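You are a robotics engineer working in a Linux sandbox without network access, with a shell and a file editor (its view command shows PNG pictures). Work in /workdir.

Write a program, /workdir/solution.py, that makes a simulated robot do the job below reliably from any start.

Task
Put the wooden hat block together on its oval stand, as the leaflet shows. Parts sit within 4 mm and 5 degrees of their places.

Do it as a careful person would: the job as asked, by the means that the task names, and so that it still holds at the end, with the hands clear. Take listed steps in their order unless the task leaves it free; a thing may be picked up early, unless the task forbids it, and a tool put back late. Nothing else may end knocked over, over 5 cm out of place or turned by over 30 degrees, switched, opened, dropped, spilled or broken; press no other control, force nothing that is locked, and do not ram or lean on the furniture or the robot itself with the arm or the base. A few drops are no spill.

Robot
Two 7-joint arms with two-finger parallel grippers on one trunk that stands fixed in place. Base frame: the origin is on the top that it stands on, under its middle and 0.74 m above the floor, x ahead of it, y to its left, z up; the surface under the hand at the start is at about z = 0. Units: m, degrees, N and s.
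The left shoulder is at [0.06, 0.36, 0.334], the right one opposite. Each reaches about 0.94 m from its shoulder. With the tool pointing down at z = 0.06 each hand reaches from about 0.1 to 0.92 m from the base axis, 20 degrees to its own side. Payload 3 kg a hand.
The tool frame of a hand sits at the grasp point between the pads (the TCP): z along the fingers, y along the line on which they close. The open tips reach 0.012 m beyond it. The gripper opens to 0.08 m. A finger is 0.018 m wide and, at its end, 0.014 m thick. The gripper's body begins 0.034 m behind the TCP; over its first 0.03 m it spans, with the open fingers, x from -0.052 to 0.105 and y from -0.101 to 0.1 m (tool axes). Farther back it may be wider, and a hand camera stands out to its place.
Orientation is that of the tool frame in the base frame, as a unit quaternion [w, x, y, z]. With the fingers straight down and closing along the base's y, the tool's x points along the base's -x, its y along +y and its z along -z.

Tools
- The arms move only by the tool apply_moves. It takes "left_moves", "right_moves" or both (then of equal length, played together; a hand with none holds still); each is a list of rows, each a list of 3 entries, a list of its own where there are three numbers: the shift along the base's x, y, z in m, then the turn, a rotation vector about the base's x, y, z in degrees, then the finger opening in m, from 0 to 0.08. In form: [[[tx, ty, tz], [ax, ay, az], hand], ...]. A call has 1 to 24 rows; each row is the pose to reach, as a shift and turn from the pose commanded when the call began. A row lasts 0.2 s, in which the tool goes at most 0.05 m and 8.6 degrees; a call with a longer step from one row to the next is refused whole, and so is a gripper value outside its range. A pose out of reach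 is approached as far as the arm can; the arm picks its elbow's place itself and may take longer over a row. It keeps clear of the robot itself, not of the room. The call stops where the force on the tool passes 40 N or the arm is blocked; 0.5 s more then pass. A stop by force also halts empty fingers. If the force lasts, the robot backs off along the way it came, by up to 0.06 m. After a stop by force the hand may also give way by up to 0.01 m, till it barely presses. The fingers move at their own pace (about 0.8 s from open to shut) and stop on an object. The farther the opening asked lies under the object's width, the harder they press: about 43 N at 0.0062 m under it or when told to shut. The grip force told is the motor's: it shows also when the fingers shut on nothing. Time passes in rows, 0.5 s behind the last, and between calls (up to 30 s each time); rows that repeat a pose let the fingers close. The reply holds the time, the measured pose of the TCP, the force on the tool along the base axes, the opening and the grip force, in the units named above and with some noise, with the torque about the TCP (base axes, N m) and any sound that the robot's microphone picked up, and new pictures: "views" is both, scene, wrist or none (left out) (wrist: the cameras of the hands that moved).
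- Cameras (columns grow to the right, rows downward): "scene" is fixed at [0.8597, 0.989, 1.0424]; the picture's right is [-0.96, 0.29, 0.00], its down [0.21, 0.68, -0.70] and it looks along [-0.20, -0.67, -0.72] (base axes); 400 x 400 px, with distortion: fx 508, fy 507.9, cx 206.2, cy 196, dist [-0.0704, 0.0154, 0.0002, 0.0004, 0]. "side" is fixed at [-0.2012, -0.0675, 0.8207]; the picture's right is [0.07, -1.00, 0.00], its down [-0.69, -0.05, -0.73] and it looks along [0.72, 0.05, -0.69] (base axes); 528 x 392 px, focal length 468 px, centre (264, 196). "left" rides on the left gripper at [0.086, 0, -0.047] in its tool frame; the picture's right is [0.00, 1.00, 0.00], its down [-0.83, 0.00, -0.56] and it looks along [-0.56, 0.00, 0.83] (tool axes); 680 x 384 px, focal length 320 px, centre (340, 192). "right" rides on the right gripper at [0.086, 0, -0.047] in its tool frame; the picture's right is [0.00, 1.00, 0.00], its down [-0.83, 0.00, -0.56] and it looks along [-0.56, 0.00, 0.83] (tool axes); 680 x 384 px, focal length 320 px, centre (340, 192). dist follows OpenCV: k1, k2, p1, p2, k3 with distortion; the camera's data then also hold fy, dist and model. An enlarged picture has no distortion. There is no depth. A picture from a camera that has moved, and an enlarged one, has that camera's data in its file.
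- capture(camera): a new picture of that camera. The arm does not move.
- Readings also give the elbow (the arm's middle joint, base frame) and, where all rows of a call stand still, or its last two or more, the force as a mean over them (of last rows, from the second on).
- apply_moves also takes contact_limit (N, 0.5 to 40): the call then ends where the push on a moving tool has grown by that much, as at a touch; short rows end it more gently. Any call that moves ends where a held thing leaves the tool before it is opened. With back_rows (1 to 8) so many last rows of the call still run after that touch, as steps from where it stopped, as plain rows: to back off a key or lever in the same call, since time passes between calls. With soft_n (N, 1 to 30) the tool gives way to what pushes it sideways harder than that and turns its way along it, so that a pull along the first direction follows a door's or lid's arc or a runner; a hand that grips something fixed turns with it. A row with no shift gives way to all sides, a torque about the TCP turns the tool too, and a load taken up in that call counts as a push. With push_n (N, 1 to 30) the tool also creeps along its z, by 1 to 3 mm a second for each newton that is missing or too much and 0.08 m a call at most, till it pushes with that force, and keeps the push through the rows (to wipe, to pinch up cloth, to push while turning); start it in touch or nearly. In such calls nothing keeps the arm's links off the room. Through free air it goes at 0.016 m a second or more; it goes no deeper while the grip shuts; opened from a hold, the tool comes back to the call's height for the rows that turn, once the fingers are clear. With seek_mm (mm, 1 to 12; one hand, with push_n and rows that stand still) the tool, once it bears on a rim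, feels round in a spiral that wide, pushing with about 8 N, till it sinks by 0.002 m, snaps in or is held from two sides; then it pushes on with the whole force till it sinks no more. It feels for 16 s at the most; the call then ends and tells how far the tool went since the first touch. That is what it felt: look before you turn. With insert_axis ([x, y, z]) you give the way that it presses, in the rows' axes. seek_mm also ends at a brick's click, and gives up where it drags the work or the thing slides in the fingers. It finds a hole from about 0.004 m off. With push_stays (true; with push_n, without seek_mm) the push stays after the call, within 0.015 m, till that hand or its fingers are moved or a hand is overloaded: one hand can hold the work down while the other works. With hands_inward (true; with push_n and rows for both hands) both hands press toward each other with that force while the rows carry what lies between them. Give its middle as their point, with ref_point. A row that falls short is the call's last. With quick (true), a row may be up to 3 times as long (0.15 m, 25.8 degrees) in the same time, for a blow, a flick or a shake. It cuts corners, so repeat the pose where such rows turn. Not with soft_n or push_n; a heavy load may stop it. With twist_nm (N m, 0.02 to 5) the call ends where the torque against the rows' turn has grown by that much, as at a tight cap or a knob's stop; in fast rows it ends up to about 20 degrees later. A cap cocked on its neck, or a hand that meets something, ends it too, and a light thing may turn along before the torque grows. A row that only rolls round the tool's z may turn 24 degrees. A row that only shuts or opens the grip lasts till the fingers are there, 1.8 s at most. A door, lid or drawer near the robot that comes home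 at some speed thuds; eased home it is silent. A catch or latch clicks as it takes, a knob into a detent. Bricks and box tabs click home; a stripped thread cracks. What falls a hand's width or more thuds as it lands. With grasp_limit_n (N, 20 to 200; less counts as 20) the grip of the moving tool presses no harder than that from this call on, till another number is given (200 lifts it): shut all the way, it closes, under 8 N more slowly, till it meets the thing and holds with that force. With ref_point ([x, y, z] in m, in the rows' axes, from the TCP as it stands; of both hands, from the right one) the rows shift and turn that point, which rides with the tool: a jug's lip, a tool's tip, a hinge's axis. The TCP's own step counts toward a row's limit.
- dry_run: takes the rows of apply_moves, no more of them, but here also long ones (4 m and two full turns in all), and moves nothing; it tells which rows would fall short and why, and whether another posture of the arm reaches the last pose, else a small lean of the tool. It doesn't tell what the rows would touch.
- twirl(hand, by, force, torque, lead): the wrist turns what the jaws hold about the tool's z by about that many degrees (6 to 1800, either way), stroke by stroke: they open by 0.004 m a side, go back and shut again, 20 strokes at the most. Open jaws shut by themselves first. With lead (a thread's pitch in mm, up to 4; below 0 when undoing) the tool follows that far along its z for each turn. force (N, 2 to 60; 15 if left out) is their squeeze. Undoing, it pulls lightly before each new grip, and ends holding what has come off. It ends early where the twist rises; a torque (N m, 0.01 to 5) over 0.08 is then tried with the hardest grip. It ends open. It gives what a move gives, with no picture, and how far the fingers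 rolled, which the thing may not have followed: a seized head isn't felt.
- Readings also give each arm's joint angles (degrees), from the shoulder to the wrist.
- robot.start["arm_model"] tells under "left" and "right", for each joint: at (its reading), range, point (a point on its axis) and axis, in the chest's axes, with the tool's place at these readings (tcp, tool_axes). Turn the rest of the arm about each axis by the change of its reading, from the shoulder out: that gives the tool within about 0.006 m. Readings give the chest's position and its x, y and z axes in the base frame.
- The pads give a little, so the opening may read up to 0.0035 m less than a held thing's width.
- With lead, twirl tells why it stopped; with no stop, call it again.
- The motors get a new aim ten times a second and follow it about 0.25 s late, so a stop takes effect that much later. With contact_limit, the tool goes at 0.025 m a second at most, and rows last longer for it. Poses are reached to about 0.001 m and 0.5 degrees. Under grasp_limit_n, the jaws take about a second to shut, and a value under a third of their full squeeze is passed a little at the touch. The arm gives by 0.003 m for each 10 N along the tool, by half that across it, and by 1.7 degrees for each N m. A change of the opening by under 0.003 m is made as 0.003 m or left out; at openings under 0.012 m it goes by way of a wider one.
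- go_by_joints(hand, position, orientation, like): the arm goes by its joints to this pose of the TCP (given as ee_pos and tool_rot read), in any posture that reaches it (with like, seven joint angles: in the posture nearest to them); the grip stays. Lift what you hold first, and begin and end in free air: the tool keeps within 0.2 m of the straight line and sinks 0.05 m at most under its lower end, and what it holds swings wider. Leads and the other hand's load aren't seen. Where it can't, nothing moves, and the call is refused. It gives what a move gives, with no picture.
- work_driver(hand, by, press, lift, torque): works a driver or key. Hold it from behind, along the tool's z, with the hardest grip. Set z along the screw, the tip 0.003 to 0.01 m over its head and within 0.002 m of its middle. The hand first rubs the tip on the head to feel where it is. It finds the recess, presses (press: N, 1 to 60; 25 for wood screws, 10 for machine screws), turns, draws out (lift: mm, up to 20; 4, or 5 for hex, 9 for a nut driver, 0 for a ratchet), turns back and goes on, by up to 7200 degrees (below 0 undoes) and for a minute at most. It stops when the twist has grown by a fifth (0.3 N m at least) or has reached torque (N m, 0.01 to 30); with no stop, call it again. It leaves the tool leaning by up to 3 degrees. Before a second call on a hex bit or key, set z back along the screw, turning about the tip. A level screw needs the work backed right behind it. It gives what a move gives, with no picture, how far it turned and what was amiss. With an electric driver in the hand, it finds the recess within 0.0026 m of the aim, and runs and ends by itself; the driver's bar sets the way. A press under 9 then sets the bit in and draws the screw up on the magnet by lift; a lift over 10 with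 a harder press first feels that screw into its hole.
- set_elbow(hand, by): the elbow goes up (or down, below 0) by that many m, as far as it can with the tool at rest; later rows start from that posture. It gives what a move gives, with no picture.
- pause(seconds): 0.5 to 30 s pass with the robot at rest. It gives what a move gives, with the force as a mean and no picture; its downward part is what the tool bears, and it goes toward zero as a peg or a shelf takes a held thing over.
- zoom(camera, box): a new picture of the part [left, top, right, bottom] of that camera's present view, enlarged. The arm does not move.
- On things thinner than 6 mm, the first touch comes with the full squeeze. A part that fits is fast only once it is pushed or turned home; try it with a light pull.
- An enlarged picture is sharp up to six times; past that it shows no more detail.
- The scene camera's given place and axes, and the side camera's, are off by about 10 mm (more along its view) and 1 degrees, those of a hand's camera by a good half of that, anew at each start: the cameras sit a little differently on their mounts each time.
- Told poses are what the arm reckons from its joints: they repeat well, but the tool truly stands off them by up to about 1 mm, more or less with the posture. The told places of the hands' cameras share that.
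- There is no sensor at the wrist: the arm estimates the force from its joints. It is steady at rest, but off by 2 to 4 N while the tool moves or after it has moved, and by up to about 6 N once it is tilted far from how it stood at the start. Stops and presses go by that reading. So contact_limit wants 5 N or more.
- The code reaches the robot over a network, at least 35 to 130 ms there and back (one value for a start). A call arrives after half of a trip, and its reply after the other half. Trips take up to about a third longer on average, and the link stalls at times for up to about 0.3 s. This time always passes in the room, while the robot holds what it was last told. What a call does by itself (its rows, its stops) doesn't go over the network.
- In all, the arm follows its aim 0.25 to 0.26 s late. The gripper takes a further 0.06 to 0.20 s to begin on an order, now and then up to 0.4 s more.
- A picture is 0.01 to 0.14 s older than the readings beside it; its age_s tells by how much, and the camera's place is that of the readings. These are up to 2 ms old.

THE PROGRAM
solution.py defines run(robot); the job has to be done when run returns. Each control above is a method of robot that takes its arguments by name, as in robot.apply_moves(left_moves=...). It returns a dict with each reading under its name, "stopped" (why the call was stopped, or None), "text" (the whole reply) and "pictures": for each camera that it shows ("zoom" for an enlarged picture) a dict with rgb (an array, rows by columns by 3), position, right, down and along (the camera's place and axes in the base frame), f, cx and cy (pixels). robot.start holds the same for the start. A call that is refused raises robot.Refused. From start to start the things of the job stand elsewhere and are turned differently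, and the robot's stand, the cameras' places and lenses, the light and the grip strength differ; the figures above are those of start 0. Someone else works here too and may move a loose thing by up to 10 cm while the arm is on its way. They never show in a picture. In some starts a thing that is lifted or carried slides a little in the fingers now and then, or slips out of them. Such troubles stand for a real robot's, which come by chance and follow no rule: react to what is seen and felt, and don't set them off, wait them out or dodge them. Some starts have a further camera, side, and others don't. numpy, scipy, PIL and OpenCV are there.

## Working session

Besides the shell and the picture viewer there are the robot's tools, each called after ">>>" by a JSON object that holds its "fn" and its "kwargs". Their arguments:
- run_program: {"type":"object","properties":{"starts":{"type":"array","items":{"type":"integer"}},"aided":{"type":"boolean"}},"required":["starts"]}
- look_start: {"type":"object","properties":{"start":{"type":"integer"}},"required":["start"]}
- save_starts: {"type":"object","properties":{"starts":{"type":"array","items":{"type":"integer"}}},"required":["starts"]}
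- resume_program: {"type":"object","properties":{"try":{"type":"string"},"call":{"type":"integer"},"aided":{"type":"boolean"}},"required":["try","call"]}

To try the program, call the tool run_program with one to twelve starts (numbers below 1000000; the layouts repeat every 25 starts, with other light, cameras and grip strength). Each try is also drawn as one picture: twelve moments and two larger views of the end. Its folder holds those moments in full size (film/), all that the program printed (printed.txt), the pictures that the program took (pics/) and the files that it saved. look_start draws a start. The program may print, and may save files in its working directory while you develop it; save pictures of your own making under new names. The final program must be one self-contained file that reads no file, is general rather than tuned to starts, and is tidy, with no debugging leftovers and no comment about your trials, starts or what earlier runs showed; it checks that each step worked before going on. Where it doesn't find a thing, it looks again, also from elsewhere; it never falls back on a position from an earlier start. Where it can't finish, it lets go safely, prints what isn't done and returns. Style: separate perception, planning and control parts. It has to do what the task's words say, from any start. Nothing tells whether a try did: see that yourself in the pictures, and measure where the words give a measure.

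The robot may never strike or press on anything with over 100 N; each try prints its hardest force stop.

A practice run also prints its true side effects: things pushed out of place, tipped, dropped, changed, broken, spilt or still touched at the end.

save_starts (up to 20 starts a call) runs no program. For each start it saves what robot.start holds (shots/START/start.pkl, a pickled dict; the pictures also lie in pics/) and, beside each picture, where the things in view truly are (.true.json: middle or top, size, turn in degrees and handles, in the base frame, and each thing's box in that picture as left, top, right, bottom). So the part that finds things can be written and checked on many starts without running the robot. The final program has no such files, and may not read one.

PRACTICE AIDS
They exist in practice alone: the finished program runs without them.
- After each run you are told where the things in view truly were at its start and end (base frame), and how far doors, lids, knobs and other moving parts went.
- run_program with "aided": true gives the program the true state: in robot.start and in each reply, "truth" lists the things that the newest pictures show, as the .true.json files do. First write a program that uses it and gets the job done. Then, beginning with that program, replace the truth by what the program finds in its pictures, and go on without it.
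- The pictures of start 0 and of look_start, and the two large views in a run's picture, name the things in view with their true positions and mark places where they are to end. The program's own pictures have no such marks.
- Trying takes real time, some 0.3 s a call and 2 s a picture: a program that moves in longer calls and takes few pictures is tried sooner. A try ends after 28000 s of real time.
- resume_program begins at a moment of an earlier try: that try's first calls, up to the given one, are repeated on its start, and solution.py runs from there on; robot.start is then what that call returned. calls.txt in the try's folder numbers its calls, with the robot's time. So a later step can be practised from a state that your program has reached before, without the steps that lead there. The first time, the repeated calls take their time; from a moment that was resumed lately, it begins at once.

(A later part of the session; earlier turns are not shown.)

```bash
cd /workdir && cat src/d_planning.py
```

```text
# ======================================================================================
# Planning: clearances, routes and viewpoints
# ======================================================================================

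TOOL_DOWN = turn(Y, 180)


class Room:
    """The table and all the solids that a moving arm has to keep clear of."""

    FAR = 0.04

    def __init__(self, things, solids=()):
        self.solids = [(solid, thing.pose) for thing in things for solid in thing.shape.solids]
        self.solids += [(solid, np.eye(4)) for solid in solids]

    def clearance(self, clouds, radii=0.0):
        """For each cloud of points or balls, the least distance to anything, FAR at most."""
        points = clouds.reshape(-1, 3)
        radii = np.broadcast_to(radii, clouds.shape[:2]).ravel()
        gaps = np.minimum(points[:, 2] - radii, self.FAR)
        reach = self.FAR + radii.max()
        for solid, T in self.solids:
            corners = apply(T, solid.corners)
            low, high = corners.min(0) - reach, corners.max(0) + reach
            near = np.flatnonzero(points[:, 2] < high[2])
            near = near[((points[near] > low) & (points[near] < high)).all(1)]
            gaps[near] = np.minimum(gaps[near], solid.distance(apply(inverse(T), points[near])) - radii[near])
        return gaps.reshape(len(clouds), -1).min(1)

    def clearance_at(self, poses, points):
        """The clearance of one rigid cloud at each of the poses."""
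        poses = np.reshape(poses, (-1, 4, 4))
        return self.clearance(points @ poses[:, :3, :3].transpose(0, 2, 1) + poses[:, None, :3, 3])

    def hides(self, eye, points):
        hidden = np.zeros(len(points), bool)
        for solid, T in self.solids:
            hidden |= solid.hides(apply(inverse(T), eye), apply(inverse(T), points), -0.001)
        return hidden


def viewpoint(eye, target, facing):
    """The tool pose whose camera looks from eye at target, with the picture's lower edge toward a heading."""
    along = unit(np.subtract(target, eye))
    right = unit(np.cross(turn(Z, facing)[:3, 0] + 0.5 * Z, along))
    return pose(eye, np.c_[right, np.cross(along, right), along]) @ inverse(CAMERA_ON_TOOL)


def mirrored(hand, point):
    return np.multiply(point, [1, 1 if hand == "left" else -1, 1])


def survey_poses(hand, again=False):
    """Views from high up that cover this hand's side of the table; again, from other places."""
    views = [((0.42, 0.46, 0.54), (0.62, 0.42, 0), 0), ((0.38, 0.12, 0.54), (0.58, 0.18, 0), 25),
             ((0.62, 0.16, 0.54), (0.26, 0.16, 0), -165), ((0.56, 0.62, 0.52), (0.48, 0.36, 0), -95)]
    if again:
        views = [((0.36, 0.50, 0.58), (0.44, 0.36, 0), -60), ((0.72, 0.34, 0.52), (0.40, 0.34, 0), -150),
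                 ((0.55, 0.02, 0.56), (0.55, 0.34, 0), 70), ((0.42, 0.25, 0.58), (0.70, 0.25, 0), 0)]
    side = mirrored(hand, Y)[1]
    return [viewpoint(mirrored(hand, eye), mirrored(hand, target), side * facing) for eye, target, facing in views]


def in_steps(poses, length=0.02, degrees=10.0):
    """The straight lines through the poses, cut into steps; without the first pose."""
    path = []
    for start, goal in zip(poses, poses[1:]):
        distance, angle = gap_between(start, goal)
        count = max(int(np.ceil(max(distance / length, angle / degrees))), 1)
        path += [between(start, goal, (i + 1) / count) for i in range(count)]
    return path


class Router:
    """Finds postures and routes for the arms as they stand, among the things as they are believed to lie."""

    ROUTE_GAP = 0.025
    DETOURS = [(x, y, z) for z in (0, 0.12) for x in (0, -0.12, 0.12) for y in (0, -0.15, 0.15) if x or y]
    COARSE_GRIPPER = thinned(Gripper.points(FULL_OPENING), 0.02)

    def __init__(self, body, scene):
        self.body, self.scene = body, scene
        self.homes = {hand: chain.postures(pose(mirrored(hand, (0.4, 0.52, 0.42))) @ TOOL_DOWN)[0][0]
                      for hand, chain in body.chains.items()}

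    def room(self, hand, without=(), other_at_home=False):
        idle = other(hand)
        chain = self.body.chains[idle]
        clouds = chain.clouds(self.homes[idle], FULL_OPENING) if other_at_home else self.body.clouds(idle)
        links, gripper = clouds[:len(Chain.RADII)], np.vstack(clouds[len(Chain.RADII):])
        return Room([thing for thing in self.scene.found() if thing not in without],
                    [MAST] + [Solid(cloud) for cloud in links + [gripper]])

    def clearance(self, hand, q, room):
        """The clearance of the whole arm in each posture."""
        chain = self.body.chains[hand]
        return np.minimum(room.clearance(*chain.balls(q)), room.clearance_at(chain.forward(q)[2], self.COARSE_GRIPPER))

    def route(self, hand, goal):
        """Postures that lead to the goal through free air, or None."""
        chain, start, room = self.body.chains[hand], self.body.joints(hand), self.room(hand)
        ends = chain.forward([start, goal])[2]
        routes = [[goal]]
        for rise in (0.08, 0.2):
            (above_start, above_goal), _ = chain.follow([start, goal], shifted(ends, rise * Z))
            routes += [[above_goal, goal], [above_start, goal], [above_start, above_goal, goal]]
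        routes += [[self.homes[hand], goal], [above_start, self.homes[hand], above_goal, goal]]
        detours, reached = chain.follow(start, [shifted(ends[0], shift) for shift in self.DETOURS], rounds=20)
        routes += [[detour, *rest, goal] for rest in ([], [above_goal]) for detour in detours[reached]]
        needed = min(self.ROUTE_GAP, self.clearance(hand, np.array([start, goal]), room).min() - 0.002)
        lowest = min(*ends[:, 2, 3], 0.3) - 0.02
        for route in routes:
            legs = zip([start] + route, route)
            path = np.vstack([np.linspace(a, b, int(np.abs(b - a).max() / 4) + 2) for a, b in legs])
            if chain.forward(path)[2][:, 2, 3].min() > lowest and self.clearance(hand, path, room).min() > needed:
                return route
        return None

    def watching(self, hand, points):
        """Postures, the best first, in which this hand's camera sees the points crosswise to the other one's."""
        chain, target = self.body.chains[hand], points.mean(0)
        eyes = np.array([target + distance * (turn(Z, bearing) @ turn(Y, -rise))[:3, 0]
                         for distance in (0.36, 0.46) for rise in (35, 48) for bearing in range(0, 360, 15)])
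        q, reached = chain.postures([viewpoint(eye, target, heading(target - eye)) for eye in eyes])
        clouds, room = self.body.clouds(other(hand)), self.room(hand)
        sinking = Room([], [Solid(np.vstack([cloud + 0.07 * Z, cloud - 0.12 * Z])) for cloud in clouds])
        usable = reached & (chain.strain(q) < 0.7)
        usable &= np.minimum(self.clearance(hand, q, room), self.clearance(hand, q, sinking)) > 0.035
        screens = Room([self.scene.leaflet] if self.scene.leaflet.pose is not None else [], map(Solid, clouds))
        other_view = unit(self.body.tool(other(hand))[:3, 0] * [1, 1, 0])
        costs = [abs(unit((eye - target) * [1, 1, 0]) @ other_view) + 3 * screens.hides(eye, points).mean()
                 + 2 * np.linalg.norm(eye - target) + eye[2] for eye in eyes[usable]]
        return q[usable][np.argsort(costs + 0.5 * chain.strain(q[usable]))]


class Load:
    """A part in the fingers, and the clear paths for the tool that carries it."""

    GAP = 0.018

    def __init__(self, hold, room):
        shape, to_part = hold.part.shape, inverse(hold.grasp)
        self.room, self.corners = room, apply(to_part, shape.corners)
        self.points = np.vstack([apply(to_part, shape.skin), thinned(Gripper.points(hold.planned.width), 0.015)])

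    def bottom(self, tool):
        return apply(tool, self.corners)[:, 2].min()

    def at_height(self, tool, height):
        return shifted(tool, (height - self.bottom(tool)) * Z)

    def clearance(self, path):
        return self.room.clearance_at([path[0], *in_steps(path, 0.025, 12)], self.points).min()

    def level_paths(self, start, end):
        """Paths that rise at the start, each no higher than it must, turning either way round; with their costs."""
        first = max(self.bottom(start) + 0.02 * (self.bottom(start) < 0.06), self.bottom(end) + 0.012)
        for long_way in (False, True):
            for height in np.r_[first + np.arange(0, 0.12, 0.015), 0.24, 0.3]:
                up = self.at_height(start, height)
                twist = twist_between(up, self.at_height(end, height))
                if long_way:
                    twist[3:] *= 1 - 2 * np.pi / max(np.linalg.norm(twist[3:]), 1e-3)
                if np.linalg.norm(twist[3:]) > 4.8:
                    break
                path = [nudged(up, share * twist) for share in (0, 1 / 3, 2 / 3, 1)]
                if self.clearance(path) > self.GAP:
                    yield 0.3 * long_way + 2 * (height - first), path
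                    break

    def low_paths(self, start, end, level, stages, risks):
        """Paths that go just over the board to a stage, turn there like the level path if they can, and only then rise.

        Those that leave the least to be done high up come first.
        """
        low = self.at_height(start, max(self.bottom(start), BOARD_TOP + self.GAP + 0.002))
        gap, angle = min(self.GAP, self.clearance([low]) - 0.002), gap_between(level[0], level[-1])[1]
        if gap < 0.006 or level[0][2, 3] < low[2, 3] + 0.015:
            return
        options = [(risk, stage, level) for risk, stage in zip(risks, stages)]
        options += [(risk + angle / 400, stage, level[:1]) for risk, stage in zip(risks, stages)]
        for risk, stage, turning in sorted(options, key=lambda option: option[0]):
            there = [pose([*stage[:2], low[2, 3]], T[:3, :3]) for T in turning]
            if risk > risks[0] + angle / 400 - 0.01:
                return
            if self.clearance(there[:1]) > gap and self.clearance([low, *there]) > gap:
                yield from ([low, *there, *rest] for _, rest in self.level_paths(there[-1], end))


@dataclass
class Transfer:
    hand: str
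    part: Estimate
    grasp: Grasp
    goal: Goal
    posture: np.ndarray = None


class Planner:
    """Chooses which part goes where, in which hand and by which grasp."""

    BACK_OFF = np.array([pose(-distance * Z) for distance in (0, 0.008, 0.02, 0.04, 0.06)])
    HOVER_HEIGHT = 0.21
    LEAST_REACH = 0.32
    OWN_BASE = 0.133
    LEAST_GAP = 0.0012
    ARM_GAP = 0.008
    MOST_STRAIN = 0.88
    PUSHING_ROOM = 0.3

    def __init__(self, router, assembly):
        self.router, self.assembly, self.scene, self.chains = router, assembly, router.scene, router.body.chains
        self.grudges = Counter()

    def approach(self, tool):
        """The tool high over a grasp, with its wrist well off the shoulders, and then in line with it."""
        ready = tool @ self.BACK_OFF[-1]
        hover = shifted(ready, max(self.HOVER_HEIGHT - ready[2, 3], 0.02) * Z)
        for chain in self.chains.values():
            away = (apply(hover, -0.2 * Z) - chain.shoulder) * [1, 1, 0]
            hover = shifted(hover, max(self.LEAST_REACH - np.linalg.norm(away), 0) * unit(away))
        return hover, ready

    def crowding(self, room, tool, grasp, way=()):
        """From zero for a gripper with room on its way to or from a grasp, to infinite where it would hit."""
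        gaps = room.clearance_at(tool @ self.BACK_OFF, grasp.points)
        path = in_steps([*way, tool, *self.approach(tool)[::-1]], 0.03)
        if gaps.min() < self.LEAST_GAP or room.clearance_at(path, grasp.points).min() < self.LEAST_GAP:
            return np.inf
        return 4 * np.mean(np.clip(1 - gaps / 0.012, 0, 1) ** 2)

    def is_free(self, goal, part, without=()):
        others = [thing for thing in self.assembly.movable() if thing not in (part, *without)]
        poses = shifted(self.assembly.way(goal), 0.004 * Z)
        return Room(others).clearance_at(poses, part.shape.skin).min() > 0.003

    def board_points(self, margin):
        grid = itertools.product(*(np.linspace(-h, h, int(2 * h / 0.035) + 1) for h in BOARD.high[:2] - margin))
        return apply(self.scene.board.pose, [(x, y, BOARD_TOP) for x, y in grid])

    def spots(self, part, allowed=None):
        """Places on the board with the most room round them, where the part could stand for a while."""
        if self.scene.board.pose is None:
            return []
        room = np.vstack([apply(thing.pose, thing.shape.skin) for thing in self.scene.found()
                          if thing not in (part, self.scene.board)])
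        margin = np.linalg.norm(part.shape.corners[:, :2], axis=1).max() + 0.008
        points = self.board_points(margin)
        space = np.minimum(cKDTree(room[:, :2]).query(points[:, :2])[0], 0.145 + margin)
        merits, chosen = space - 0.1 * np.linalg.norm(points - part.pose[:3, 3], axis=1), []
        if allowed:
            merits[~allowed(points)] = -1
        while len(chosen) < 6 and merits.max() > -1:
            chosen.append(points[merits.argmax()])
            merits[np.linalg.norm(points - chosen[-1], axis=1) < 0.07] = -1
        poses = [pose(point) @ turn(Z, yaw) for point in chosen for yaw in range(0, 360, 30)]
        return [Goal(part.shape, T, on_stand=False) for T in poses if self._stands_clear(part, T, room)]

    @staticmethod
    def _stands_clear(part, T, room):
        near = room[np.linalg.norm((room - T[:3, 3])[:, :2], axis=1) < 0.2] * [1, 1, 0] + (T[2, 3] + 0.005) * Z
        return not len(near) or part.shape.distance(apply(inverse(T), near)).min() > 0.025

    def carry(self, hand, q, start, hold, goal, room, most_strain=MOST_STRAIN):
        """The best path that takes a part from the tool's start to above the goal, and its cost."""
        way = self.assembly.way(goal) @ hold.grasp
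        least, best = np.inf, None
        for cost, path in Load(hold, room).level_paths(start, way[0]):
            strain = self.strain_along(self.chains[hand], q, [start] + path + list(way), room)
            if strain < most_strain and cost + strain ** 2 < least:
                least, best = cost + strain ** 2, path
                if strain < 0.4:
                    break
        return least, best

    @staticmethod
    def strain_along(chain, q, poses, room):
        """The worst strain of an arm that follows the poses; infinite where it can't, or would hit something."""
        postures = []
        for T in in_steps(poses, 0.06, 20):
            (q,), (reached,) = chain.follow(q, T, rounds=4)
            if not reached:
                return np.inf
            postures.append(q)
        is_clear = room.clearance(*chain.balls(postures)).min() > Planner.ARM_GAP
        return chain.strain(np.array(postures)).max() if is_clear else np.inf

    def reach_costs(self, hand, tools, room):
        """How hard each of the tool's poses is for the arm; infinite where it can't get there clear of the room."""
        chain = self.chains[hand]
        q, reached = chain.postures(tools)
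        strain, is_clear = chain.strain(q), room.clearance(*chain.balls(q)) > self.ARM_GAP
        is_clear &= np.linalg.norm(np.reshape(tools, (-1, 4, 4))[:, :2, 3] - chain.shoulder[:2], axis=1) > self.OWN_BASE
        return np.where(reached & is_clear & (strain < self.MOST_STRAIN), 2 * strain ** 2, np.inf)

    def picks(self, shape, T, room):
        """The hands and grasps that can take a part of that shape at T, each with its cost."""
        grasps = [grasp for grasp in GRASPS[shape] if (T @ grasp.pose)[2, 2] < -0.5]
        costs = {grasp: grasp.cost + self.crowding(room, T @ grasp.pose, grasp) for grasp in grasps}
        grasps = [grasp for grasp in grasps if costs[grasp] < np.inf]
        for hand in HANDS if grasps else []:
            reach_costs = self.reach_costs(hand, [T @ grasp.pose for grasp in grasps], room)
            yield from ((costs[grasp] + cost, hand, grasp) for grasp, cost in zip(grasps, reach_costs) if cost < np.inf)

    def _options(self, part, goals, without):
        """Transfers of the part whose two ends can be reached, each with the least that it will cost."""
        room = Room([thing for thing in self.scene.found() if thing not in (part, *without)])
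        goals = [goal for goal in goals if self.is_free(goal, part, without)]
        for pick_cost, hand, grasp in self.picks(part.shape, part.pose, room) if goals else []:
            ends = [self.assembly.way(goal)[-1] @ grasp.pose for goal in goals]
            for goal, end, place_cost in zip(goals, ends, self.reach_costs(hand, ends, room)):
                distance, angle = gap_between(part.pose @ grasp.pose, end)
                cost = pick_cost + place_cost + distance + angle / 400 + self.grudges[hand, grasp] + self.grudges[part]
                if cost < np.inf:
                    yield cost, Transfer(hand, part, grasp, goal)

    def _checked_cost(self, transfer, room, limit):
        """What a transfer costs beyond its two ends' reach; infinite if it can't be done for less than the limit."""
        hand, part, grasp = transfer.hand, transfer.part, transfer.grasp
        way, pick = self.assembly.way(transfer.goal) @ grasp.pose, part.pose @ grasp.pose
        cost = self.crowding(room, way[-1], grasp, way[:-1])
        if cost >= limit:
            return np.inf
        chain, (hover, ready) = self.chains[hand], self.approach(pick)
        transfer.posture = chain.postures(hover)[0][0]
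        strain = self.strain_along(chain, transfer.posture, [hover, ready, pick], room)
        if strain > self.MOST_STRAIN or cost + strain ** 2 >= limit:
            return np.inf
        q, hold = chain.follow(transfer.posture, pick)[0][0], Hold(hand, part, grasp.pose, grasp)
        return cost + strain ** 2 + self.carry(hand, q, pick, hold, transfer.goal, room)[0]

    def best_transfer(self, parts, goals_of, without=()):
        options = sorted((option for part in parts for option in self._options(part, goals_of(part), without)),
                         key=lambda option: option[0])
        rooms = {(hand, part): self.router.room(hand, (part, *without), other_at_home=True)
                 for hand in HANDS for part in parts}
        least, best = np.inf, None
        for cost, transfer in options[:200]:
            if cost + 0.3 >= least:
                break
            cost += self._checked_cost(transfer, rooms[transfer.hand, transfer.part], least - cost)
            if cost < least:
                least, best = cost, transfer
        return best

    def seats(self, part):
        return self.assembly.free_seats(part.shape)

    def next_transfer(self):
        """A due part into its seat, or else to where it can be held better; but first whatever blocks that."""
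        due = [part for part in self.assembly.due() if part.pose is not None]
        others = [part for part in self.assembly.movable() if part not in due]
        for goals in (self.seats, self.spots):
            if transfer := self.best_transfer(due, goals):
                return transfer
            if others and self.best_transfer(due, goals, others):
                blockers = others
                for part in others:
                    fewer = [blocker for blocker in blockers if blocker is not part]
                    blockers = fewer if fewer and self.best_transfer(due, goals, fewer) else blockers
                if transfer := self.best_transfer(blockers, self.spots):
                    return transfer
        return None

    def next_clearing(self):
        """The loose part that is nearest to a due one goes well away from it, to make room for pushing that."""
        due = [part for part in self.assembly.due() if part.pose is not None]
        distance = cKDTree([apply(part.pose, part.shape.middle) for part in due]).query
        gaps = {part: distance(part.pose[:3, 3])[0] for part in self.assembly.movable() if part not in due}

        def far_spots(part):
            return self.spots(part, lambda points: distance(points)[0] > self.PUSHING_ROOM + 0.02)

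        near = sorted((part for part in gaps if gaps[part] < self.PUSHING_ROOM), key=gaps.get)
        return next(filter(None, (self.best_transfer([part], far_spots) for part in near)), None)

    def stages(self, start, end):
        """Places to lift a part high at, the start first, and their risks: far from the goal, or near an edge."""
        points = np.vstack([start[:3, 3], *([] if self.scene.board.pose is None else self.board_points(0.02))])
        to_start, to_end = (np.linalg.norm((points - T[:3, 3])[:, :2], axis=1) for T in (start, end))
        return points, to_end + 0.2 * to_start + 1.5 * np.maximum(self.scene.table.distance(points) + 0.2, 0)

    def delivery(self, hold, goals):
        """The first of the goals that the part can be taken to as it is held, and a path there that keeps it low."""
        hand, body = hold.hand, self.router.body
        chain, q, start = self.chains[hand], body.joints(hand), body.tool(hand)
        room, held = self.router.room(hand, (hold.part,)), Grasp(hold.grasp, hold.planned.width - 0.005, 0.0)
        for goal in goals:
            way = self.assembly.way(goal) @ hold.grasp
            if self.is_free(goal, hold.part) and self.has_room(room, way, held):
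                if level := self.carry(hand, q, start, hold, goal, room, np.inf)[1]:
                    lows = Load(hold, room).low_paths(start, way[0], level, *self.stages(start, way[0]))
                    easy = (path for path in lows
                            if self.strain_along(chain, q, [start, *path, *way], room) < self.MOST_STRAIN)
                    return goal, next(easy, level)
        return None, None

    @staticmethod
    def has_room(room, way, grasp):
        return room.clearance_at(in_steps(way), grasp.points).min() > -0.002
```

```bash
cd /workdir && cat src/d_righting.py; cat dev/build.py dev/rec.py dev/log.py
```

```text
# ======================================================================================
# Planning: what the jaws can't take is pushed with the shut fingertips. A long piece on its
# side is too wide for them: it goes with its foot against the board's edge, and up over that
# ======================================================================================

@dataclass(eq=False)
class Push:
    """The poses that a part goes through, and for each way of pointing the shut fingers, those of the tool.

    The tool's poses from the level one on are the arc that tips the part up, if the push ends with that.
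    """
    motion: np.ndarray
    tools: np.ndarray
    level: int

    @property
    def tips_up(self):
        return self.tools.shape[1] > self.level


@dataclass
class Stroke:
    """A push as one arm is to make it, and where that leaves the part."""
    hand: str
    posture: np.ndarray
    tools: np.ndarray
    arc: np.ndarray
    result: np.ndarray


class Resting:
    """A part in one way of resting, and how a fingertip can push it.

    Its poses are those of a level frame on the floor under its centre of mass.
    A spot to push on is the heading of the push, and how far to the left of the centre of mass it acts.
    """

    RUN_UP = 0.012
    OVERRUN = 0.005
    FIST = Gripper.points(0.0)
    POINTINGS = [turn(Z, bearing) @ turn(Y, lean) @ turn(Z, roll) @ TOOL_DOWN for roll in range(0, 360, 30)
                 for bearing, lean in [(0, 0), *itertools.product(range(0, 360, 45), (18, 34, 50))]]

    def __init__(self, shape, rest, height, spots):
        """Takes the part's pose in that frame, and the height and the spots to push at."""
        self.rest, self.height, self.spots = rest, height, spots
        self.solid = Solid(apply(rest, shape.corners))
        self.skin = self.solid.skin(0.015)
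        self.base = self.skin[self.skin[:, 2] < BOARD_TOP + 0.002]

    def _touching(self, T, ahead):
        """The tool brought up to the part from behind T; None unless a finger's back meets it, clear of the pads."""
        T = shifted(T, -0.15 * ahead)
        T = shifted(T, min(self.solid.entry(apply(T, self.FIST), ahead), 0.3) * ahead)
        gaps = self.solid.distance(apply(T, self.FIST))
        pads, body = np.abs(self.FIST[:, 1]) < 0.0075, self.FIST[:, 2] < -0.03
        return T if gaps[pads].min() > 0.0015 and gaps[body].min() > 0.004 else None

    def _fingertip(self, T, ahead):
        """The foremost and lowest point of the fingers, in the tool's frame."""
        tips = self.FIST[self.FIST[:, 2] > 0.011]
        reach = apply(T, tips) @ (ahead - Z)
        return tips[reach > reach.max() - 0.001].mean(0)

    @cached_property
    def touches(self):
        touches = {}
        for bearing, side in self.spots:
            ahead, left = turn(Z, bearing)[:3, :2].T
            point = side * left + self.height * Z
            tools = [shifted(T, point - apply(T, self._fingertip(T, ahead))) for T in self.POINTINGS]
            tools = [self._touching(T, ahead) for T in tools if apply(T, self.FIST)[:, 2].min() > 0.004]
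            touches[bearing, side] = np.reshape([T for T in tools if T is not None], (-1, 4, 4))
        return touches

    def push(self, spot, motion, touches=None, beyond=OVERRUN):
        """The tool runs up to the spot, goes along with the part, and a little beyond."""
        ahead = turn(Z, spot[0])[:3, 0]
        path = np.array([pose(-self.RUN_UP * ahead), *motion, motion[-1] @ pose(beyond * ahead)])
        return Push(np.array(motion), path @ (self.touches[spot] if touches is None else touches)[:, None], len(path))


class Lying(Resting):
    """The long piece on its flat or its curved side, with its frame's x toward its foot."""

    FOOT = 0.048
    FEEL = 0.011
    TIPPINGS = np.linspace(0, 84, 13)
    CROWN = (0, 0)
    SPOTS = [CROWN, (0, -0.035), (0, 0.035), (90, 0), (-90, 0), *((180, y) for y in (0, -0.02, 0.02, -0.055, 0.055))]

    def __init__(self, up, height, gyration):
        """Takes the way that its curved side faces, the height to push at, and how widely its weight is spread."""
        super().__init__(LONG, pose((self.FOOT, 0, LONG.high[1]), np.c_[-up * Y, up * Z, -X]), height, self.SPOTS)
        self.gyration = gyration

    @cached_property
    def slides(self):
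        """A push beside the centre of mass turns the piece about a point on the other side of it."""
        pushes = []
        for (bearing, side), length in itertools.product(self.spots, (0.025, 0.06)):
            left = turn(Z, bearing)[:3, 1]
            pivot = -self.gyration ** 2 / (side or 1e-5) * left
            lever = self.touches[bearing, side][:, :2, 3].mean(0) - pivot[:2]
            angle = np.degrees(length / np.linalg.norm(lever)) * np.sign(pivot @ left)
            pushes.append(self.push((bearing, side), [spun(np.eye(4), pivot, a) for a in np.linspace(0, angle, 4)]))
        return pushes

    @cached_property
    def tipping(self):
        return np.array([spun(np.eye(4), self.FOOT * X + BOARD_TOP * Z, angle, Y) for angle in self.TIPPINGS])

    def _arc(self, first):
        """The fingertip lifts the crown round, while the tool leans ahead as little as will keep the pads clear."""
        tip = apply(first, self._fingertip(first, X))
        for lean in range(0, 61, 10):
            turns = self.TIPPINGS * (lean / self.TIPPINGS[-1] - 1)
            touching = (self._touching(spun(first, tip, angle, Y), X) for angle in turns[::-1])
            touching = list(itertools.takewhile(lambda T: T is not None, touching))
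            if len(touching) == len(turns):
                return self.tipping @ touching[::-1]
        return None

    @cached_property
    def arcs(self):
        return np.array([path for path in map(self._arc, self.touches[self.CROWN]) if path is not None])

    def tip_up(self, motion):
        """A push on the crown that brings the foot flush with the edge, and then tips the piece up."""
        push, flush = self.push(self.CROWN, motion, self.arcs[:, 0], self.FEEL), motion[-1]
        return Push(np.vstack([motion, flush @ self.tipping]), np.hstack([push.tools, flush @ self.arcs]), push.level)


class Pusher:
    """Tells which pushes a part has room for, and how an arm can make them."""

    COARSE_FIST = thinned(Resting.FIST, 0.012)

    def __init__(self, planner, part, resting):
        self.planner, self.scene, self.part, self.resting = planner, planner.scene, part, resting
        self.rooms = {hand: planner.router.room(hand, (part,), other_at_home=True) for hand in HANDS}
        self.obstacles = Room([thing for thing in self.scene.found() if thing not in (part, self.scene.board)],
                              [MAST] + [Solid(planner.router.body.clouds(hand)[0]) for hand in HANDS])

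    def _on_board(self, points):
        """How far inside the board's outline the points are."""
        return (BOARD.high[:2] - np.abs(apply(inverse(self.scene.board.pose), points)[..., :2])).min(-1)

    def _has_way(self, start, push):
        """Whether the part stays on the table, meets nothing, and doesn't have to climb onto the board."""
        poses = start @ push.motion
        gaps = self.obstacles.clearance_at(shifted(poses, 0.008 * Z), self.resting.skin)
        overlaps = np.array([self._on_board(apply(T, self.resting.base)).max() for T in poses])
        if self._on_board(start[:3, 3]) < 0 and overlaps.max() > max(overlaps[0], 0) + 0.006 and not push.tips_up:
            return False
        overhangs = self.scene.table.distance(poses[:, :3, 3])
        return gaps.min() > min(0.005, gaps[0] - 0.001) and overhangs[-1] < max(-0.08, overhangs[0] - 0.01)

    def _stroke(self, start, push):
        """The easiest way for an arm to make the push, or None."""
        if not len(push.tools) or not self._has_way(start, push):
            return None
        paths, options = start @ push.tools, []
        for hand, room in self.rooms.items():
            gaps = room.clearance_at(paths[:, [0, -1]], self.COARSE_FIST).reshape(-1, 2).min(1)
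            clear = paths[gaps > 0.003]
            costs = self.planner.reach_costs(hand, clear[:, [0, -1]], room).reshape(-1, 2).sum(1) if len(clear) else []
            options += [(cost + path[0, 2, 2], hand, path) for cost, path in zip(costs, clear) if cost < np.inf]
        for _, hand, path in sorted(options, key=lambda option: option[0])[:10]:
            way = [*self.planner.approach(path[0]), *path, *self.planner.approach(path[-1])[::-1]]
            chain, room = self.planner.chains[hand], self.rooms[hand]
            (q,), _ = chain.postures(way[0])
            if (room.clearance_at(in_steps(way), Resting.FIST).min() > 0.003
                    and self.planner.strain_along(chain, q, way, room) < Planner.MOST_STRAIN):
                return Stroke(hand, q, *np.split(path, [push.level]), start @ push.motion[-1] @ self.resting.rest)
        return None


class Nudger(Pusher):
    """Pushes a part that the jaws can't get at straight ahead, to where it can best be taken."""

    SPOTS = [(bearing, 0) for bearing in range(0, 360, 30)]
    MOST_NUDGES = 6

    def __init__(self, planner, part):
        middle, floor = apply(part.pose, part.shape.core[0]), apply(part.pose, part.shape.corners)[:, 2].min()
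        self.start = pose([*middle[:2], floor]) @ turn(Z, heading(min(part.pose[:3, :3].T, key=lambda a: abs(a[2]))))
        super().__init__(planner, part, Resting(part.shape, inverse(self.start) @ part.pose, 0.022, self.SPOTS))

    @staticmethod
    def can_push(part):
        return part.shape is not BRIM and part.pose is not None

    def next_stroke(self):
        self.planner.grudges["nudges", self.part] += 1
        if self.planner.grudges["nudges", self.part] > self.MOST_NUDGES:
            return None
        pushes = [self.resting.push(spot, [pose(d * turn(Z, spot[0])[:3, 0]) for d in np.linspace(0, length, 5)])
                  for spot in self.SPOTS for length in (0.04, 0.09)]
        strokes = [stroke for push in pushes if (stroke := self._stroke(self.start, push))]
        return min(strokes, key=self._awkwardness, default=None)

    def _awkwardness(self, stroke):
        """The cost of the third best way to take the part afterward; without three, how cramped its place is."""
        room = Room([thing for thing in self.scene.found() if thing is not self.part])
        costs = sorted(cost for cost, _, _ in self.planner.picks(self.part.shape, stroke.result, room))
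        gap = self.obstacles.clearance(stroke.result[None, None, :3, 3], 0.15)[0]
        place = stroke.result[:2, 3]
        reach = min(np.linalg.norm(place - chain.shoulder[:2]) for chain in self.planner.chains.values())
        return costs[2] if len(costs) > 2 else 20 - len(costs) - gap + 3 * max(abs(reach - 0.5) - 0.1, 0)


class Righter(Pusher):
    """Searches for the fewest pushes that stand a lying long piece on the board."""

    FLAT_DOWN, CURVE_DOWN = Lying(1, 0.016, 0.05), Lying(-1, 0.03, 0.028)
    MOST_TRIALS = 900

    def __init__(self, planner, part):
        super().__init__(planner, part, self.FLAT_DOWN if part.pose[2, 1] > 0 else self.CURVE_DOWN)
        self.start = self._settled(pose(apply(part.pose, Lying.FOOT * Z)) @ turn(Z, heading(-part.pose[:3, 2])))
        halves = np.tile(BOARD.high[:2], 2)
        self.edges = [(self.scene.board.pose @ turn(Z, 90 * i) @ pose(-halves[i] * X), halves[i - 1]) for i in range(4)]

    @staticmethod
    def is_lying(part):
        return part.shape is LONG and part.pose is not None and abs(part.pose[2, 1]) > 0.8

    def _settled(self, T):
        return shifted(T, (BOARD_TOP * (self._on_board(T[:3, 3]) > 0) - T[2, 3]) * Z)

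    def _dockings(self, start):
        """With its foot near an edge, the push that brings it flush; a short one can tip the piece up too."""
        for edge, half in self.edges:
            local = inverse(edge) @ start
            yaw = heading(local[:3, 0])
            corner = apply(local, (Lying.FOOT, -np.sign(yaw) * self.resting.base[:, 1].max(), 0))
            gap = -corner[0] / np.cos(np.radians(yaw))
            touching = local @ pose(gap * X)
            flush = spun(touching, corner + gap * local[:3, 0], -yaw)
            if abs(yaw) < 25 and -0.004 < gap < 0.06 and abs(flush[1, 3]) < half - 0.04:
                motion = inverse(local) @ [local, touching, flush]
                yield self.resting.push(Lying.CROWN, motion)
                if abs(yaw) < 8 and gap < 0.015:
                    yield self.resting.tip_up(motion)

    def _berths(self, edge, half):
        """The poses against one of the board's edges from which the piece can be tipped up."""
        poses = [edge @ pose((-Lying.FOOT, y, 0)) for y in np.arange(0.05 - half, half - 0.04, 0.03)]
        tip_up = self.resting.tip_up([np.eye(4)])
        return [T for T in poses if gap_between(T, self.start)[0] < 0.45 and self._stroke(T, tip_up)]

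    @staticmethod
    def _to_go(T, berths):
        return min(distance + angle / 900 for distance, angle in (gap_between(T, berth) for berth in berths))

    @staticmethod
    def _cell(T):
        return (*np.round(T[:3, 3] / 0.012), round(heading(T[:3, 0]) / 8))

    def next_stroke(self):
        """The first push toward the nearest edge to tip the piece up at; edges that it had no way to come last."""
        grudges = self.planner.grudges
        edges = {i: berths for i, edge in enumerate(self.edges) if (berths := self._berths(*edge))}
        for i in sorted(edges, key=lambda i: (grudges["edge", i], self._to_go(self.start, edges[i]))):
            if stroke := self._first_stroke(edges[i]):
                return stroke
            grudges["edge", i] += 1
        return None

    def _first_stroke(self, berths):
        """The first push of the best series; one that was made twice from the same place isn't tried again."""
        order, seen, frontier, grudges = itertools.count(), set(), [], self.planner.grudges

        def branch(start, pushes_so_far, first):
            for push in [*self._dockings(start), *self.resting.slides]:
                guess = -np.inf if push.tips_up else pushes_so_far + 35 * self._to_go(start @ push.motion[-1], berths)
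                heapq.heappush(frontier, (guess, next(order), start, push, pushes_so_far + 1, first))

        branch(self.start, 0, None)
        for _ in range(self.MOST_TRIALS):
            if not frontier:
                break
            _, _, start, push, count, first = heapq.heappop(frontier)
            end = start @ push.motion[-1]
            cell, step = (self._cell(end), push.level), (self._cell(start), self._cell(end))
            if cell not in seen and grudges[step] < 2 and (stroke := self._stroke(start, push)):
                first = first or (stroke, step)
                if push.tips_up:
                    grudges[first[1]] += 1
                    return first[0]
                seen.add(cell)
                branch(self._settled(end), count, first)
        return None
import sys,glob
parts=sorted(glob.glob('/workdir/src/*.py'))
txt=''.join(open(p).read() for p in parts)
open('/workdir/dev/lib.py','w').write(txt)
if len(sys.argv)>1:
    for extra in sys.argv[1:]:
        if extra!='final': txt+='\n\n'+open('/workdir/dev/'+extra).read()
    open('/workdir/solution.py','w').write(txt)
import pickle as _pk, time as _tm
class Rec:
    def __init__(s,robot):
        s._r=robot; s.start=robot.start; s.Refused=robot.Refused; s.log=[]
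    def __getattr__(s,name):
        def f(**kw):
            t=_tm.time()
            try: r=getattr(s._r,name)(**kw)
            except s.Refused as e:
                s.log.append((name,kw,dict(refused=str(e)))); raise
            s.log.append((name,kw,dict(r,wall=_tm.time()-t))); return r
        return f
    def save(s): _pk.dump(dict(start=dict(s.start),log=s.log,notes=s.__dict__.get('notes')),open('rec.pkl','wb'))
import traceback as _tb
_L=open('log.txt','w')
def _log(*a): print(*a,file=_L,flush=True)
def _wrap(cls,name,after):
    f=getattr(cls,name)
    def g(self,*a,**k):
        t=_tm.time(); r=f(self,*a,**k); after(self,r,_tm.time()-t,*a,**k); return r
    setattr(cls,name,g)
def _n(th): return th.shape.name[:2]
def _call(self,r,t,control,**k):
    for l in r['text'].split('\n'):
        if 'leant' in l or 'out of reach' in l: print('NOTE',len(self.robot.log),l[:120])
    if control=='apply_moves':
        h='left' if 'left_moves' in k else 'right'; row=k[h+'_moves'][-1]
        _log(f"#{len(self.robot.log)} t{r['time_s']:.0f} {h[0]} {len(k[h+'_moves'])}r d{np.round(np.array(row[0])*1e3,1).tolist()} a{np.round(row[1],1).tolist()} o{row[2]*1e3:.0f} cl{k.get('contact_limit')} -> {np.round(np.array(r[h+'_ee_pos'])*1e3,1).tolist()} F{r[h+'_wrist_force']} w{r[h+'_width']*1e3:.1f} {('STOP '+r['stopped'][:70]) if r['stopped'] else ''} {r.get('sound') or ''}")
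    elif control=='go_by_joints': _log(f"#{len(self.robot.log)} swing {k['hand'][0]} {np.round(k['position'],2).tolist()}")
_wrap(Body,'call',_call)
_tr=Scene.track
def _track(self,views,held=None):
    t=_tm.time(); before={th:th.pose for th in self.found()}; _tr(self,views,held); o=f'  track {len(views)}v {_tm.time()-t:.1f}s '
    for th,T in before.items():
        if th.pose is None: o+=f'{_n(th)} LOST|'; continue
        c,s=support(views,th,self.found()); d,a=gap_between(T,th.pose)
        if c>15: o+=f"{'*' if held and held.part is th else ''}{_n(th)} {c} {s*100:.0f}% {d*1e3:.1f} {a:.1f}|"
    _log(o); _JOB[0].body.robot.notes.append((len(_JOB[0].body.robot.log),len(views),[th.pose for th in self.things],[m.pose for m in self.mounts.values()],[v.error.pose for v in views]))
Scene.track=_track
_wrap(Scene,'search',lambda s,r,t,v,h:_log(f'search {len(v)}v {t:.0f}s missing',[_n(x) for x in s.missing()]))
def _nt(s,r,t):
    _log(f'PLAN {t:.1f}s',r and f"{r.hand} {_n(r.part)} at {r.part.pose[:3,3].round(3).tolist()} grasp {r.grasp.pose[:3,3].round(3).tolist()} lean {angle_between(r.grasp.pose[:3,2],-Z):.0f} seat {r.goal.on_stand} {s.assembly.way(r.goal)[-1][:3,3].round(3).tolist()} q {r.posture.round().tolist()}")
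_wrap(Planner,'next_transfer',_nt)
_wrap(Job,'withdraw',lambda s,r,t:_log('WITHDRAWN'))
def _dl(s,r,t):
    o='SEATED '
    for p in s.scene.parts:
        if (seat:=s.assembly.seat_of(p)):
            tw=twist_between(np.eye(4),inverse(s.scene.stand.pose@seat.pose)@p.pose); o+=f'{_n(p)} {tw[0]*1e3:.1f} {tw[1]*1e3:.1f} {np.degrees(tw[5]):.1f}|'
    _log(o)
_wrap(Job,'deliver',_dl); _wrap(Job,'inspect',_dl)
_JOB=[]
_wrap(Job,'__init__',lambda s,r,t,robot:_JOB.append(s))
_run=run; _print=print
def print(*a,**k):
    _print(*a,**k)
    if 'file' not in k: _log('PRINT',*a)
def run(robot):
    robot=Rec(robot); robot.notes=[]; t=_tm.time()
    try: _run(robot)
    except Exception: print(_tb.format_exc()[-900:])
    _log(f'wall {_tm.time()-t:.0f}s calls {len(robot.log)}'); robot.save()
def _ns(s,r,t):
    _log(f'STROKE {t:.0f}s',s.start[:3,3].round(3).tolist(),round(heading(s.start[:3,0])),'FD' if s.resting is Righter.FLAT_DOWN else 'CD',r and f"{r.hand} {'TIP' if len(r.arc) else len(r.tools)} {r.tools[0,:3,3].round(3).tolist()} z{r.tools[0,:3,2].round(1).tolist()} => {apply(r.result,.048*Z).round(3).tolist()} {round(heading(-r.result[:3,2]))}")
_wrap(Righter,'next_stroke',_ns)
_wrap(Nudger,'next_stroke',_ns)
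```

```bash
cd /workdir/dev && export OMP_NUM_THREADS=1 OPENBLAS_NUM_THREADS=1 && python build.py rec.py log.py && cp -r ../src src_047 && df -h /workdir | tail -1 && du -sh ../runs && cat sum.py lc.sh
```

```text
/dev/vda        252G  8.1G   74G  10% /
6.4G	../runs
import sys,glob,re
for f in sorted(glob.glob(f'/workdir/runs/{sys.argv[1]}*/log.txt')):
    L=open(f).read().split('\n'); o=f.split('/')[-2]+' '
    for l in L:
        if l.startswith('PLAN'):
            m=l.split(); o+=' '+(m[2][0].upper()+m[3]+('' if 'seat True' in l else '>park') if len(m)>3 else 'NONE')
        elif l.startswith('PRINT S'): o+='!'
        elif l.startswith('search'): o+=' S'+l.split('missing')[1].replace("'",'').replace(' ','').replace('[]','')
        elif 'STOP' in l and 'changed by as much' not in l: o+='#'
        elif re.match(r'#\d+ t\d+ . \d+r d\[0.0, 0.0, [1-9]\d+\.\d\].* o0 clNone',l) and ', 12.0]' not in l: o+='^'
        elif l.startswith('wall'): o+=' '+l.split()[1]
    print(o)
#!/bin/bash
# lc.sh RUN FROM TO [width]
sed -n "$2,$3p" /workdir/runs/$1/log.txt | grep -v swing | sed 's/ -> /→/; s/, /,/g; s/clNone//; s/bo [0-9]* [0-9]*% [0-9.]* [0-9.]*|//; s/le [0-9]* [0-9]*% [0-9.]* [0-9.]*|//; s/ a\[[^]]*\]//; s/STOP.*changed by as.*/STOP/; s/ t[0-9]* / /; s/ [0-9.]*s / /' | cut -c1-${4:-130}
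```

>>> {"fn": "run_program", "kwargs": {"starts": [49,57,59,60,61,62,63,64]}}

```text
start 49: the program ran to its end; ended at 391 s after 227 calls; force stops 0; side effects: none; picture: runs/047_start49/film.png
truly, at the start (base frame, m): oval block stand middle [0.474, 0.022, 0.03], turned 89.0 degrees; brim half middle [0.471, -0.187, 0.026], turned -91.0 degrees; brim half middle [0.47, -0.313, 0.026], turned -91.0 degrees; long crown piece middle [0.355, 0.301, 0.063], turned -87.0 degrees; long crown piece middle [0.443, 0.341, 0.063], turned -95.0 degrees; short crown piece middle [0.603, 0.206, 0.063], turned -20.0 degrees; short crown piece middle [0.567, 0.296, 0.063], turned 86.0 degrees; key piece middle [0.585, 0.387, 0.073], turned 31.0 degrees; hat board middle [0.474, 0.022, 0.006], turned 89.0 degrees; leaflet middle [0.176, 0.071, 0.133], turned 88.0 degrees
truly, at the end (base frame, m): oval block stand middle [0.474, 0.022, 0.03], turned 89.0 degrees; brim half middle [0.474, -0.045, 0.042], turned -91.0 degrees; brim half middle [0.475, 0.089, 0.042], turned 89.0 degrees; long crown piece middle [0.424, 0.023, 0.079], turned 89.0 degrees; long crown piece middle [0.525, 0.021, 0.079], turned -90.0 degrees; short crown piece middle [0.475, 0.085, 0.079], turned 89.0 degrees; short crown piece middle [0.474, -0.043, 0.079], turned -90.0 degrees; key piece middle [0.474, 0.021, 0.089], turned 89.0 degrees
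The hat block is put together.

start 57: the program ran to its end; ended at 361 s after 204 calls; force stops 0; side effects: none; picture: runs/047_start57/film.png
truly, at the start (base frame, m): oval block stand middle [0.531, 0.085, 0.03], turned 90.0 degrees; brim half middle [0.529, -0.123, 0.026], turned -90.0 degrees; brim half middle [0.595, -0.327, 0.026], turned 91.0 degrees; long crown piece middle [0.388, 0.349, 0.063], turned 60.0 degrees; long crown piece middle [0.518, 0.36, 0.063], turned 88.0 degrees; short crown piece middle [0.618, 0.275, 0.063], turned 94.0 degrees; short crown piece middle [0.623, 0.36, 0.063], turned 87.0 degrees; key piece middle [0.678, 0.474, 0.073], turned -136.0 degrees; hat board middle [0.531, 0.085, 0.006], turned 90.0 degrees; leaflet middle [0.215, -0.018, 0.133], turned 86.0 degrees
truly, at the end (base frame, m): oval block stand middle [0.531, 0.085, 0.03], turned 90.0 degrees; brim half middle [0.531, 0.018, 0.042], turned -90.0 degrees; brim half middle [0.532, 0.152, 0.042], turned 89.0 degrees; long crown piece middle [0.481, 0.086, 0.079], turned 90.0 degrees; long crown piece middle [0.582, 0.084, 0.079], turned -90.0 degrees; short crown piece middle [0.531, 0.021, 0.079], turned -89.0 degrees; short crown piece middle [0.532, 0.148, 0.079], turned 90.0 degrees; key piece middle [0.532, 0.085, 0.089], turned -90.0 degrees; yellow scrap tray middle [0.48, -0.655, 0.013], turned 90.0 degrees
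The hat block is put together.

start 59: the program ran to its end; ended at 1423 s after 520 calls; force stops 0; side effects: none; picture: runs/047_start59/film.png
truly, at the start (base frame, m): oval block stand middle [0.515, 0.08, 0.03], turned 87.0 degrees; brim half middle [0.506, -0.128, 0.026], turned -93.0 degrees; brim half middle [0.454, -0.339, 0.025], turned 134.0 degrees; long crown piece middle [0.401, 0.352, 0.063], turned -123.0 degrees; long crown piece middle [0.512, 0.355, 0.063], turned 85.0 degrees; short crown piece middle [0.662, 0.273, 0.063], turned 66.0 degrees; short crown piece middle [0.617, 0.351, 0.063], turned 84.0 degrees; key piece middle [0.574, 0.573, 0.025], turned 166.0 degrees; hat board middle [0.515, 0.08, 0.006], turned 87.0 degrees; leaflet middle [0.183, 0.045, 0.133], turned 83.0 degrees
truly, at the end (base frame, m): oval block stand middle [0.515, 0.08, 0.03], turned 88.0 degrees; brim half middle [0.513, 0.013, 0.042], turned -92.0 degrees; brim half middle [0.518, 0.147, 0.042], turned 88.0 degrees; long crown piece middle [0.566, 0.079, 0.079], turned -92.0 degrees; long crown piece middle [0.465, 0.082, 0.079], turned 88.0 degrees; short crown piece middle [0.518, 0.144, 0.079], turned 87.0 degrees; short crown piece middle [0.514, 0.017, 0.079], turned -92.0 degrees; key piece middle [0.574, 0.573, 0.025], turned 166.0 degrees; yellow scrap tray middle [0.48, -0.655, 0.013], turned 90.0 degrees
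Not done: can't find the key piece. Not in place: key piece

start 60: the program ran to its end; ended at 555 s after 314 calls; force stops 0; side effects: none; picture: runs/047_start60/film.png
truly, at the start (base frame, m): oval block stand middle [0.513, -0.028, 0.03], turned 86.0 degrees; brim half middle [0.5, -0.236, 0.026], turned -94.0 degrees; brim half middle [0.414, -0.419, 0.026], turned 98.0 degrees; long crown piece middle [0.433, 0.29, 0.063], turned -85.0 degrees; long crown piece middle [0.516, 0.247, 0.063], turned 84.0 degrees; short crown piece middle [0.61, 0.156, 0.063], turned 90.0 degrees; short crown piece middle [0.621, 0.241, 0.063], turned 83.0 degrees; key piece middle [0.603, 0.357, 0.073], turned -76.0 degrees; hat board middle [0.513, -0.028, 0.006], turned 86.0 degrees
truly, at the end (base frame, m): oval block stand middle [0.514, -0.028, 0.03], turned 86.0 degrees; brim half middle [0.51, -0.095, 0.042], turned -94.0 degrees; brim half middle [0.518, 0.039, 0.042], turned 86.0 degrees; long crown piece middle [0.565, -0.031, 0.079], turned -93.0 degrees; long crown piece middle [0.463, -0.025, 0.079], turned 86.0 degrees; short crown piece middle [0.517, 0.036, 0.079], turned 86.0 degrees; short crown piece middle [0.51, -0.092, 0.079], turned -94.0 degrees; key piece middle [0.513, -0.029, 0.089], turned -93.0 degrees
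Setback: the short crown piece slipped out of the fingers
Setback: the short crown piece slipped out of the fingers
Setback: the short crown piece slipped out of the fingers
Setback: the short crown piece slipped out of the fingers
The hat block is put together.

start 61: the program ran to its end; ended at 344 s after 201 calls; force stops 0; side effects: none; picture: runs/047_start61/film.png
truly, at the start (base frame, m): oval block stand middle [0.522, 0.014, 0.03], turned 89.0 degrees; brim half middle [0.518, -0.195, 0.026], turned -91.0 degrees; brim half middle [0.511, -0.363, 0.026], turned 78.0 degrees; long crown piece middle [0.359, 0.285, 0.062], turned -50.0 degrees; long crown piece middle [0.513, 0.289, 0.063], turned 87.0 degrees; short crown piece middle [0.597, 0.231, 0.063], turned 79.0 degrees; short crown piece middle [0.679, 0.281, 0.063], turned -145.0 degrees; key piece middle [0.644, 0.416, 0.073], turned -156.0 degrees
truly, at the end (base frame, m): oval block stand middle [0.523, 0.013, 0.03], turned 89.0 degrees; brim half middle [0.522, -0.053, 0.042], turned -91.0 degrees; brim half middle [0.524, 0.081, 0.042], turned 89.0 degrees; long crown piece middle [0.574, 0.014, 0.079], turned -91.0 degrees; long crown piece middle [0.472, 0.015, 0.079], turned 89.0 degrees; short crown piece middle [0.525, 0.078, 0.079], turned 89.0 degrees; short crown piece middle [0.522, -0.05, 0.079], turned -91.0 degrees; key piece middle [0.524, 0.014, 0.089], turned -91.0 degrees
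The hat block is put together.

start 62: the program ran to its end; ended at 465 s after 258 calls; force stops 0; side effects: none; picture: runs/047_start62/film.png
truly, at the start (base frame, m): oval block stand middle [0.524, 0.081, 0.03], turned 89.0 degrees; brim half middle [0.521, -0.127, 0.026], turned -91.0 degrees; brim half middle [0.565, -0.331, 0.026], turned -78.0 degrees; long crown piece middle [0.357, 0.396, 0.061], turned -132.0 degrees; long crown piece middle [0.485, 0.392, 0.063], turned -90.0 degrees; short crown piece middle [0.65, 0.281, 0.063], turned 168.0 degrees; short crown piece middle [0.618, 0.355, 0.063], turned 86.0 degrees; key piece middle [0.649, 0.484, 0.073], turned 140.0 degrees; hat board middle [0.524, 0.081, 0.006], turned 89.0 degrees; leaflet middle [0.21, 0.027, 0.133], turned 83.0 degrees
truly, at the end (base frame, m): oval block stand middle [0.524, 0.081, 0.03], turned 89.0 degrees; brim half middle [0.524, 0.014, 0.042], turned -91.0 degrees; brim half middle [0.526, 0.147, 0.042], turned 89.0 degrees; long crown piece middle [0.475, 0.081, 0.079], turned 89.0 degrees; long crown piece middle [0.576, 0.08, 0.079], turned -91.0 degrees; short crown piece middle [0.526, 0.144, 0.079], turned 89.0 degrees; short crown piece middle [0.525, 0.017, 0.079], turned -91.0 degrees; key piece middle [0.525, 0.08, 0.089], turned 89.0 degrees; yellow scrap tray middle [0.48, -0.655, 0.013], turned 90.0 degrees
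Setback: the brim half slipped out of the fingers
Setback: the brim half slipped out of the fingers
Setback: the brim half has moved
The hat block is put together.

start 63: the program ran to its end; ended at 367 s after 206 calls; force stops 0; side effects: none; picture: runs/047_start63/film.png
truly, at the start (base frame, m): oval block stand middle [0.522, -0.115, 0.03], turned 91.0 degrees; brim half middle [0.525, -0.323, 0.026], turned -89.0 degrees; brim half middle [0.518, -0.537, 0.025], turned 36.0 degrees; long crown piece middle [0.377, 0.196, 0.063], turned 117.0 degrees; long crown piece middle [0.503, 0.16, 0.063], turned 89.0 degrees; short crown piece middle [0.659, 0.076, 0.063], turned -81.0 degrees; short crown piece middle [0.608, 0.161, 0.063], turned 88.0 degrees; key piece middle [0.662, 0.252, 0.073], turned 88.0 degrees; hat board middle [0.522, -0.115, 0.006], turned 91.0 degrees
truly, at the end (base frame, m): oval block stand middle [0.522, -0.115, 0.03], turned 91.0 degrees; brim half middle [0.522, -0.182, 0.042], turned -89.0 degrees; brim half middle [0.521, -0.048, 0.042], turned 91.0 degrees; long crown piece middle [0.472, -0.115, 0.079], turned 91.0 degrees; long crown piece middle [0.573, -0.114, 0.079], turned -89.0 degrees; short crown piece middle [0.523, -0.179, 0.079], turned -89.0 degrees; short crown piece middle [0.521, -0.051, 0.079], turned 91.0 degrees; key piece middle [0.522, -0.115, 0.089], turned 91.0 degrees
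The hat block is put together.

start 64: the program ran to its end; ended at 358 s after 202 calls; force stops 0; side effects: none; picture: runs/047_start64/film.png
truly, at the start (base frame, m): oval block stand middle [0.523, 0.073, 0.03], turned 91.0 degrees; brim half middle [0.525, -0.135, 0.026], turned -89.0 degrees; brim half middle [0.524, -0.332, 0.026], turned -73.0 degrees; long crown piece middle [0.375, 0.351, 0.063], turned -9.0 degrees; long crown piece middle [0.506, 0.348, 0.063], turned 89.0 degrees; short crown piece middle [0.607, 0.264, 0.063], turned 95.0 degrees; short crown piece middle [0.658, 0.37, 0.063], turned 2.0 degrees; key piece middle [0.61, 0.464, 0.073], turned -107.0 degrees; hat board middle [0.523, 0.073, 0.006], turned 91.0 degrees
truly, at the end (base frame, m): oval block stand middle [0.523, 0.073, 0.03], turned 91.0 degrees; brim half middle [0.524, 0.006, 0.042], turned -89.0 degrees; brim half middle [0.523, 0.14, 0.042], turned 91.0 degrees; long crown piece middle [0.574, 0.074, 0.079], turned -89.0 degrees; long crown piece middle [0.473, 0.073, 0.079], turned 91.0 degrees; short crown piece middle [0.523, 0.136, 0.079], turned 90.0 degrees; short crown piece middle [0.524, 0.01, 0.079], turned -90.0 degrees; key piece middle [0.524, 0.073, 0.089], turned -90.0 degrees; yellow scrap tray middle [0.48, -0.655, 0.013], turned 90.0 degrees
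The hat block is put together.
```

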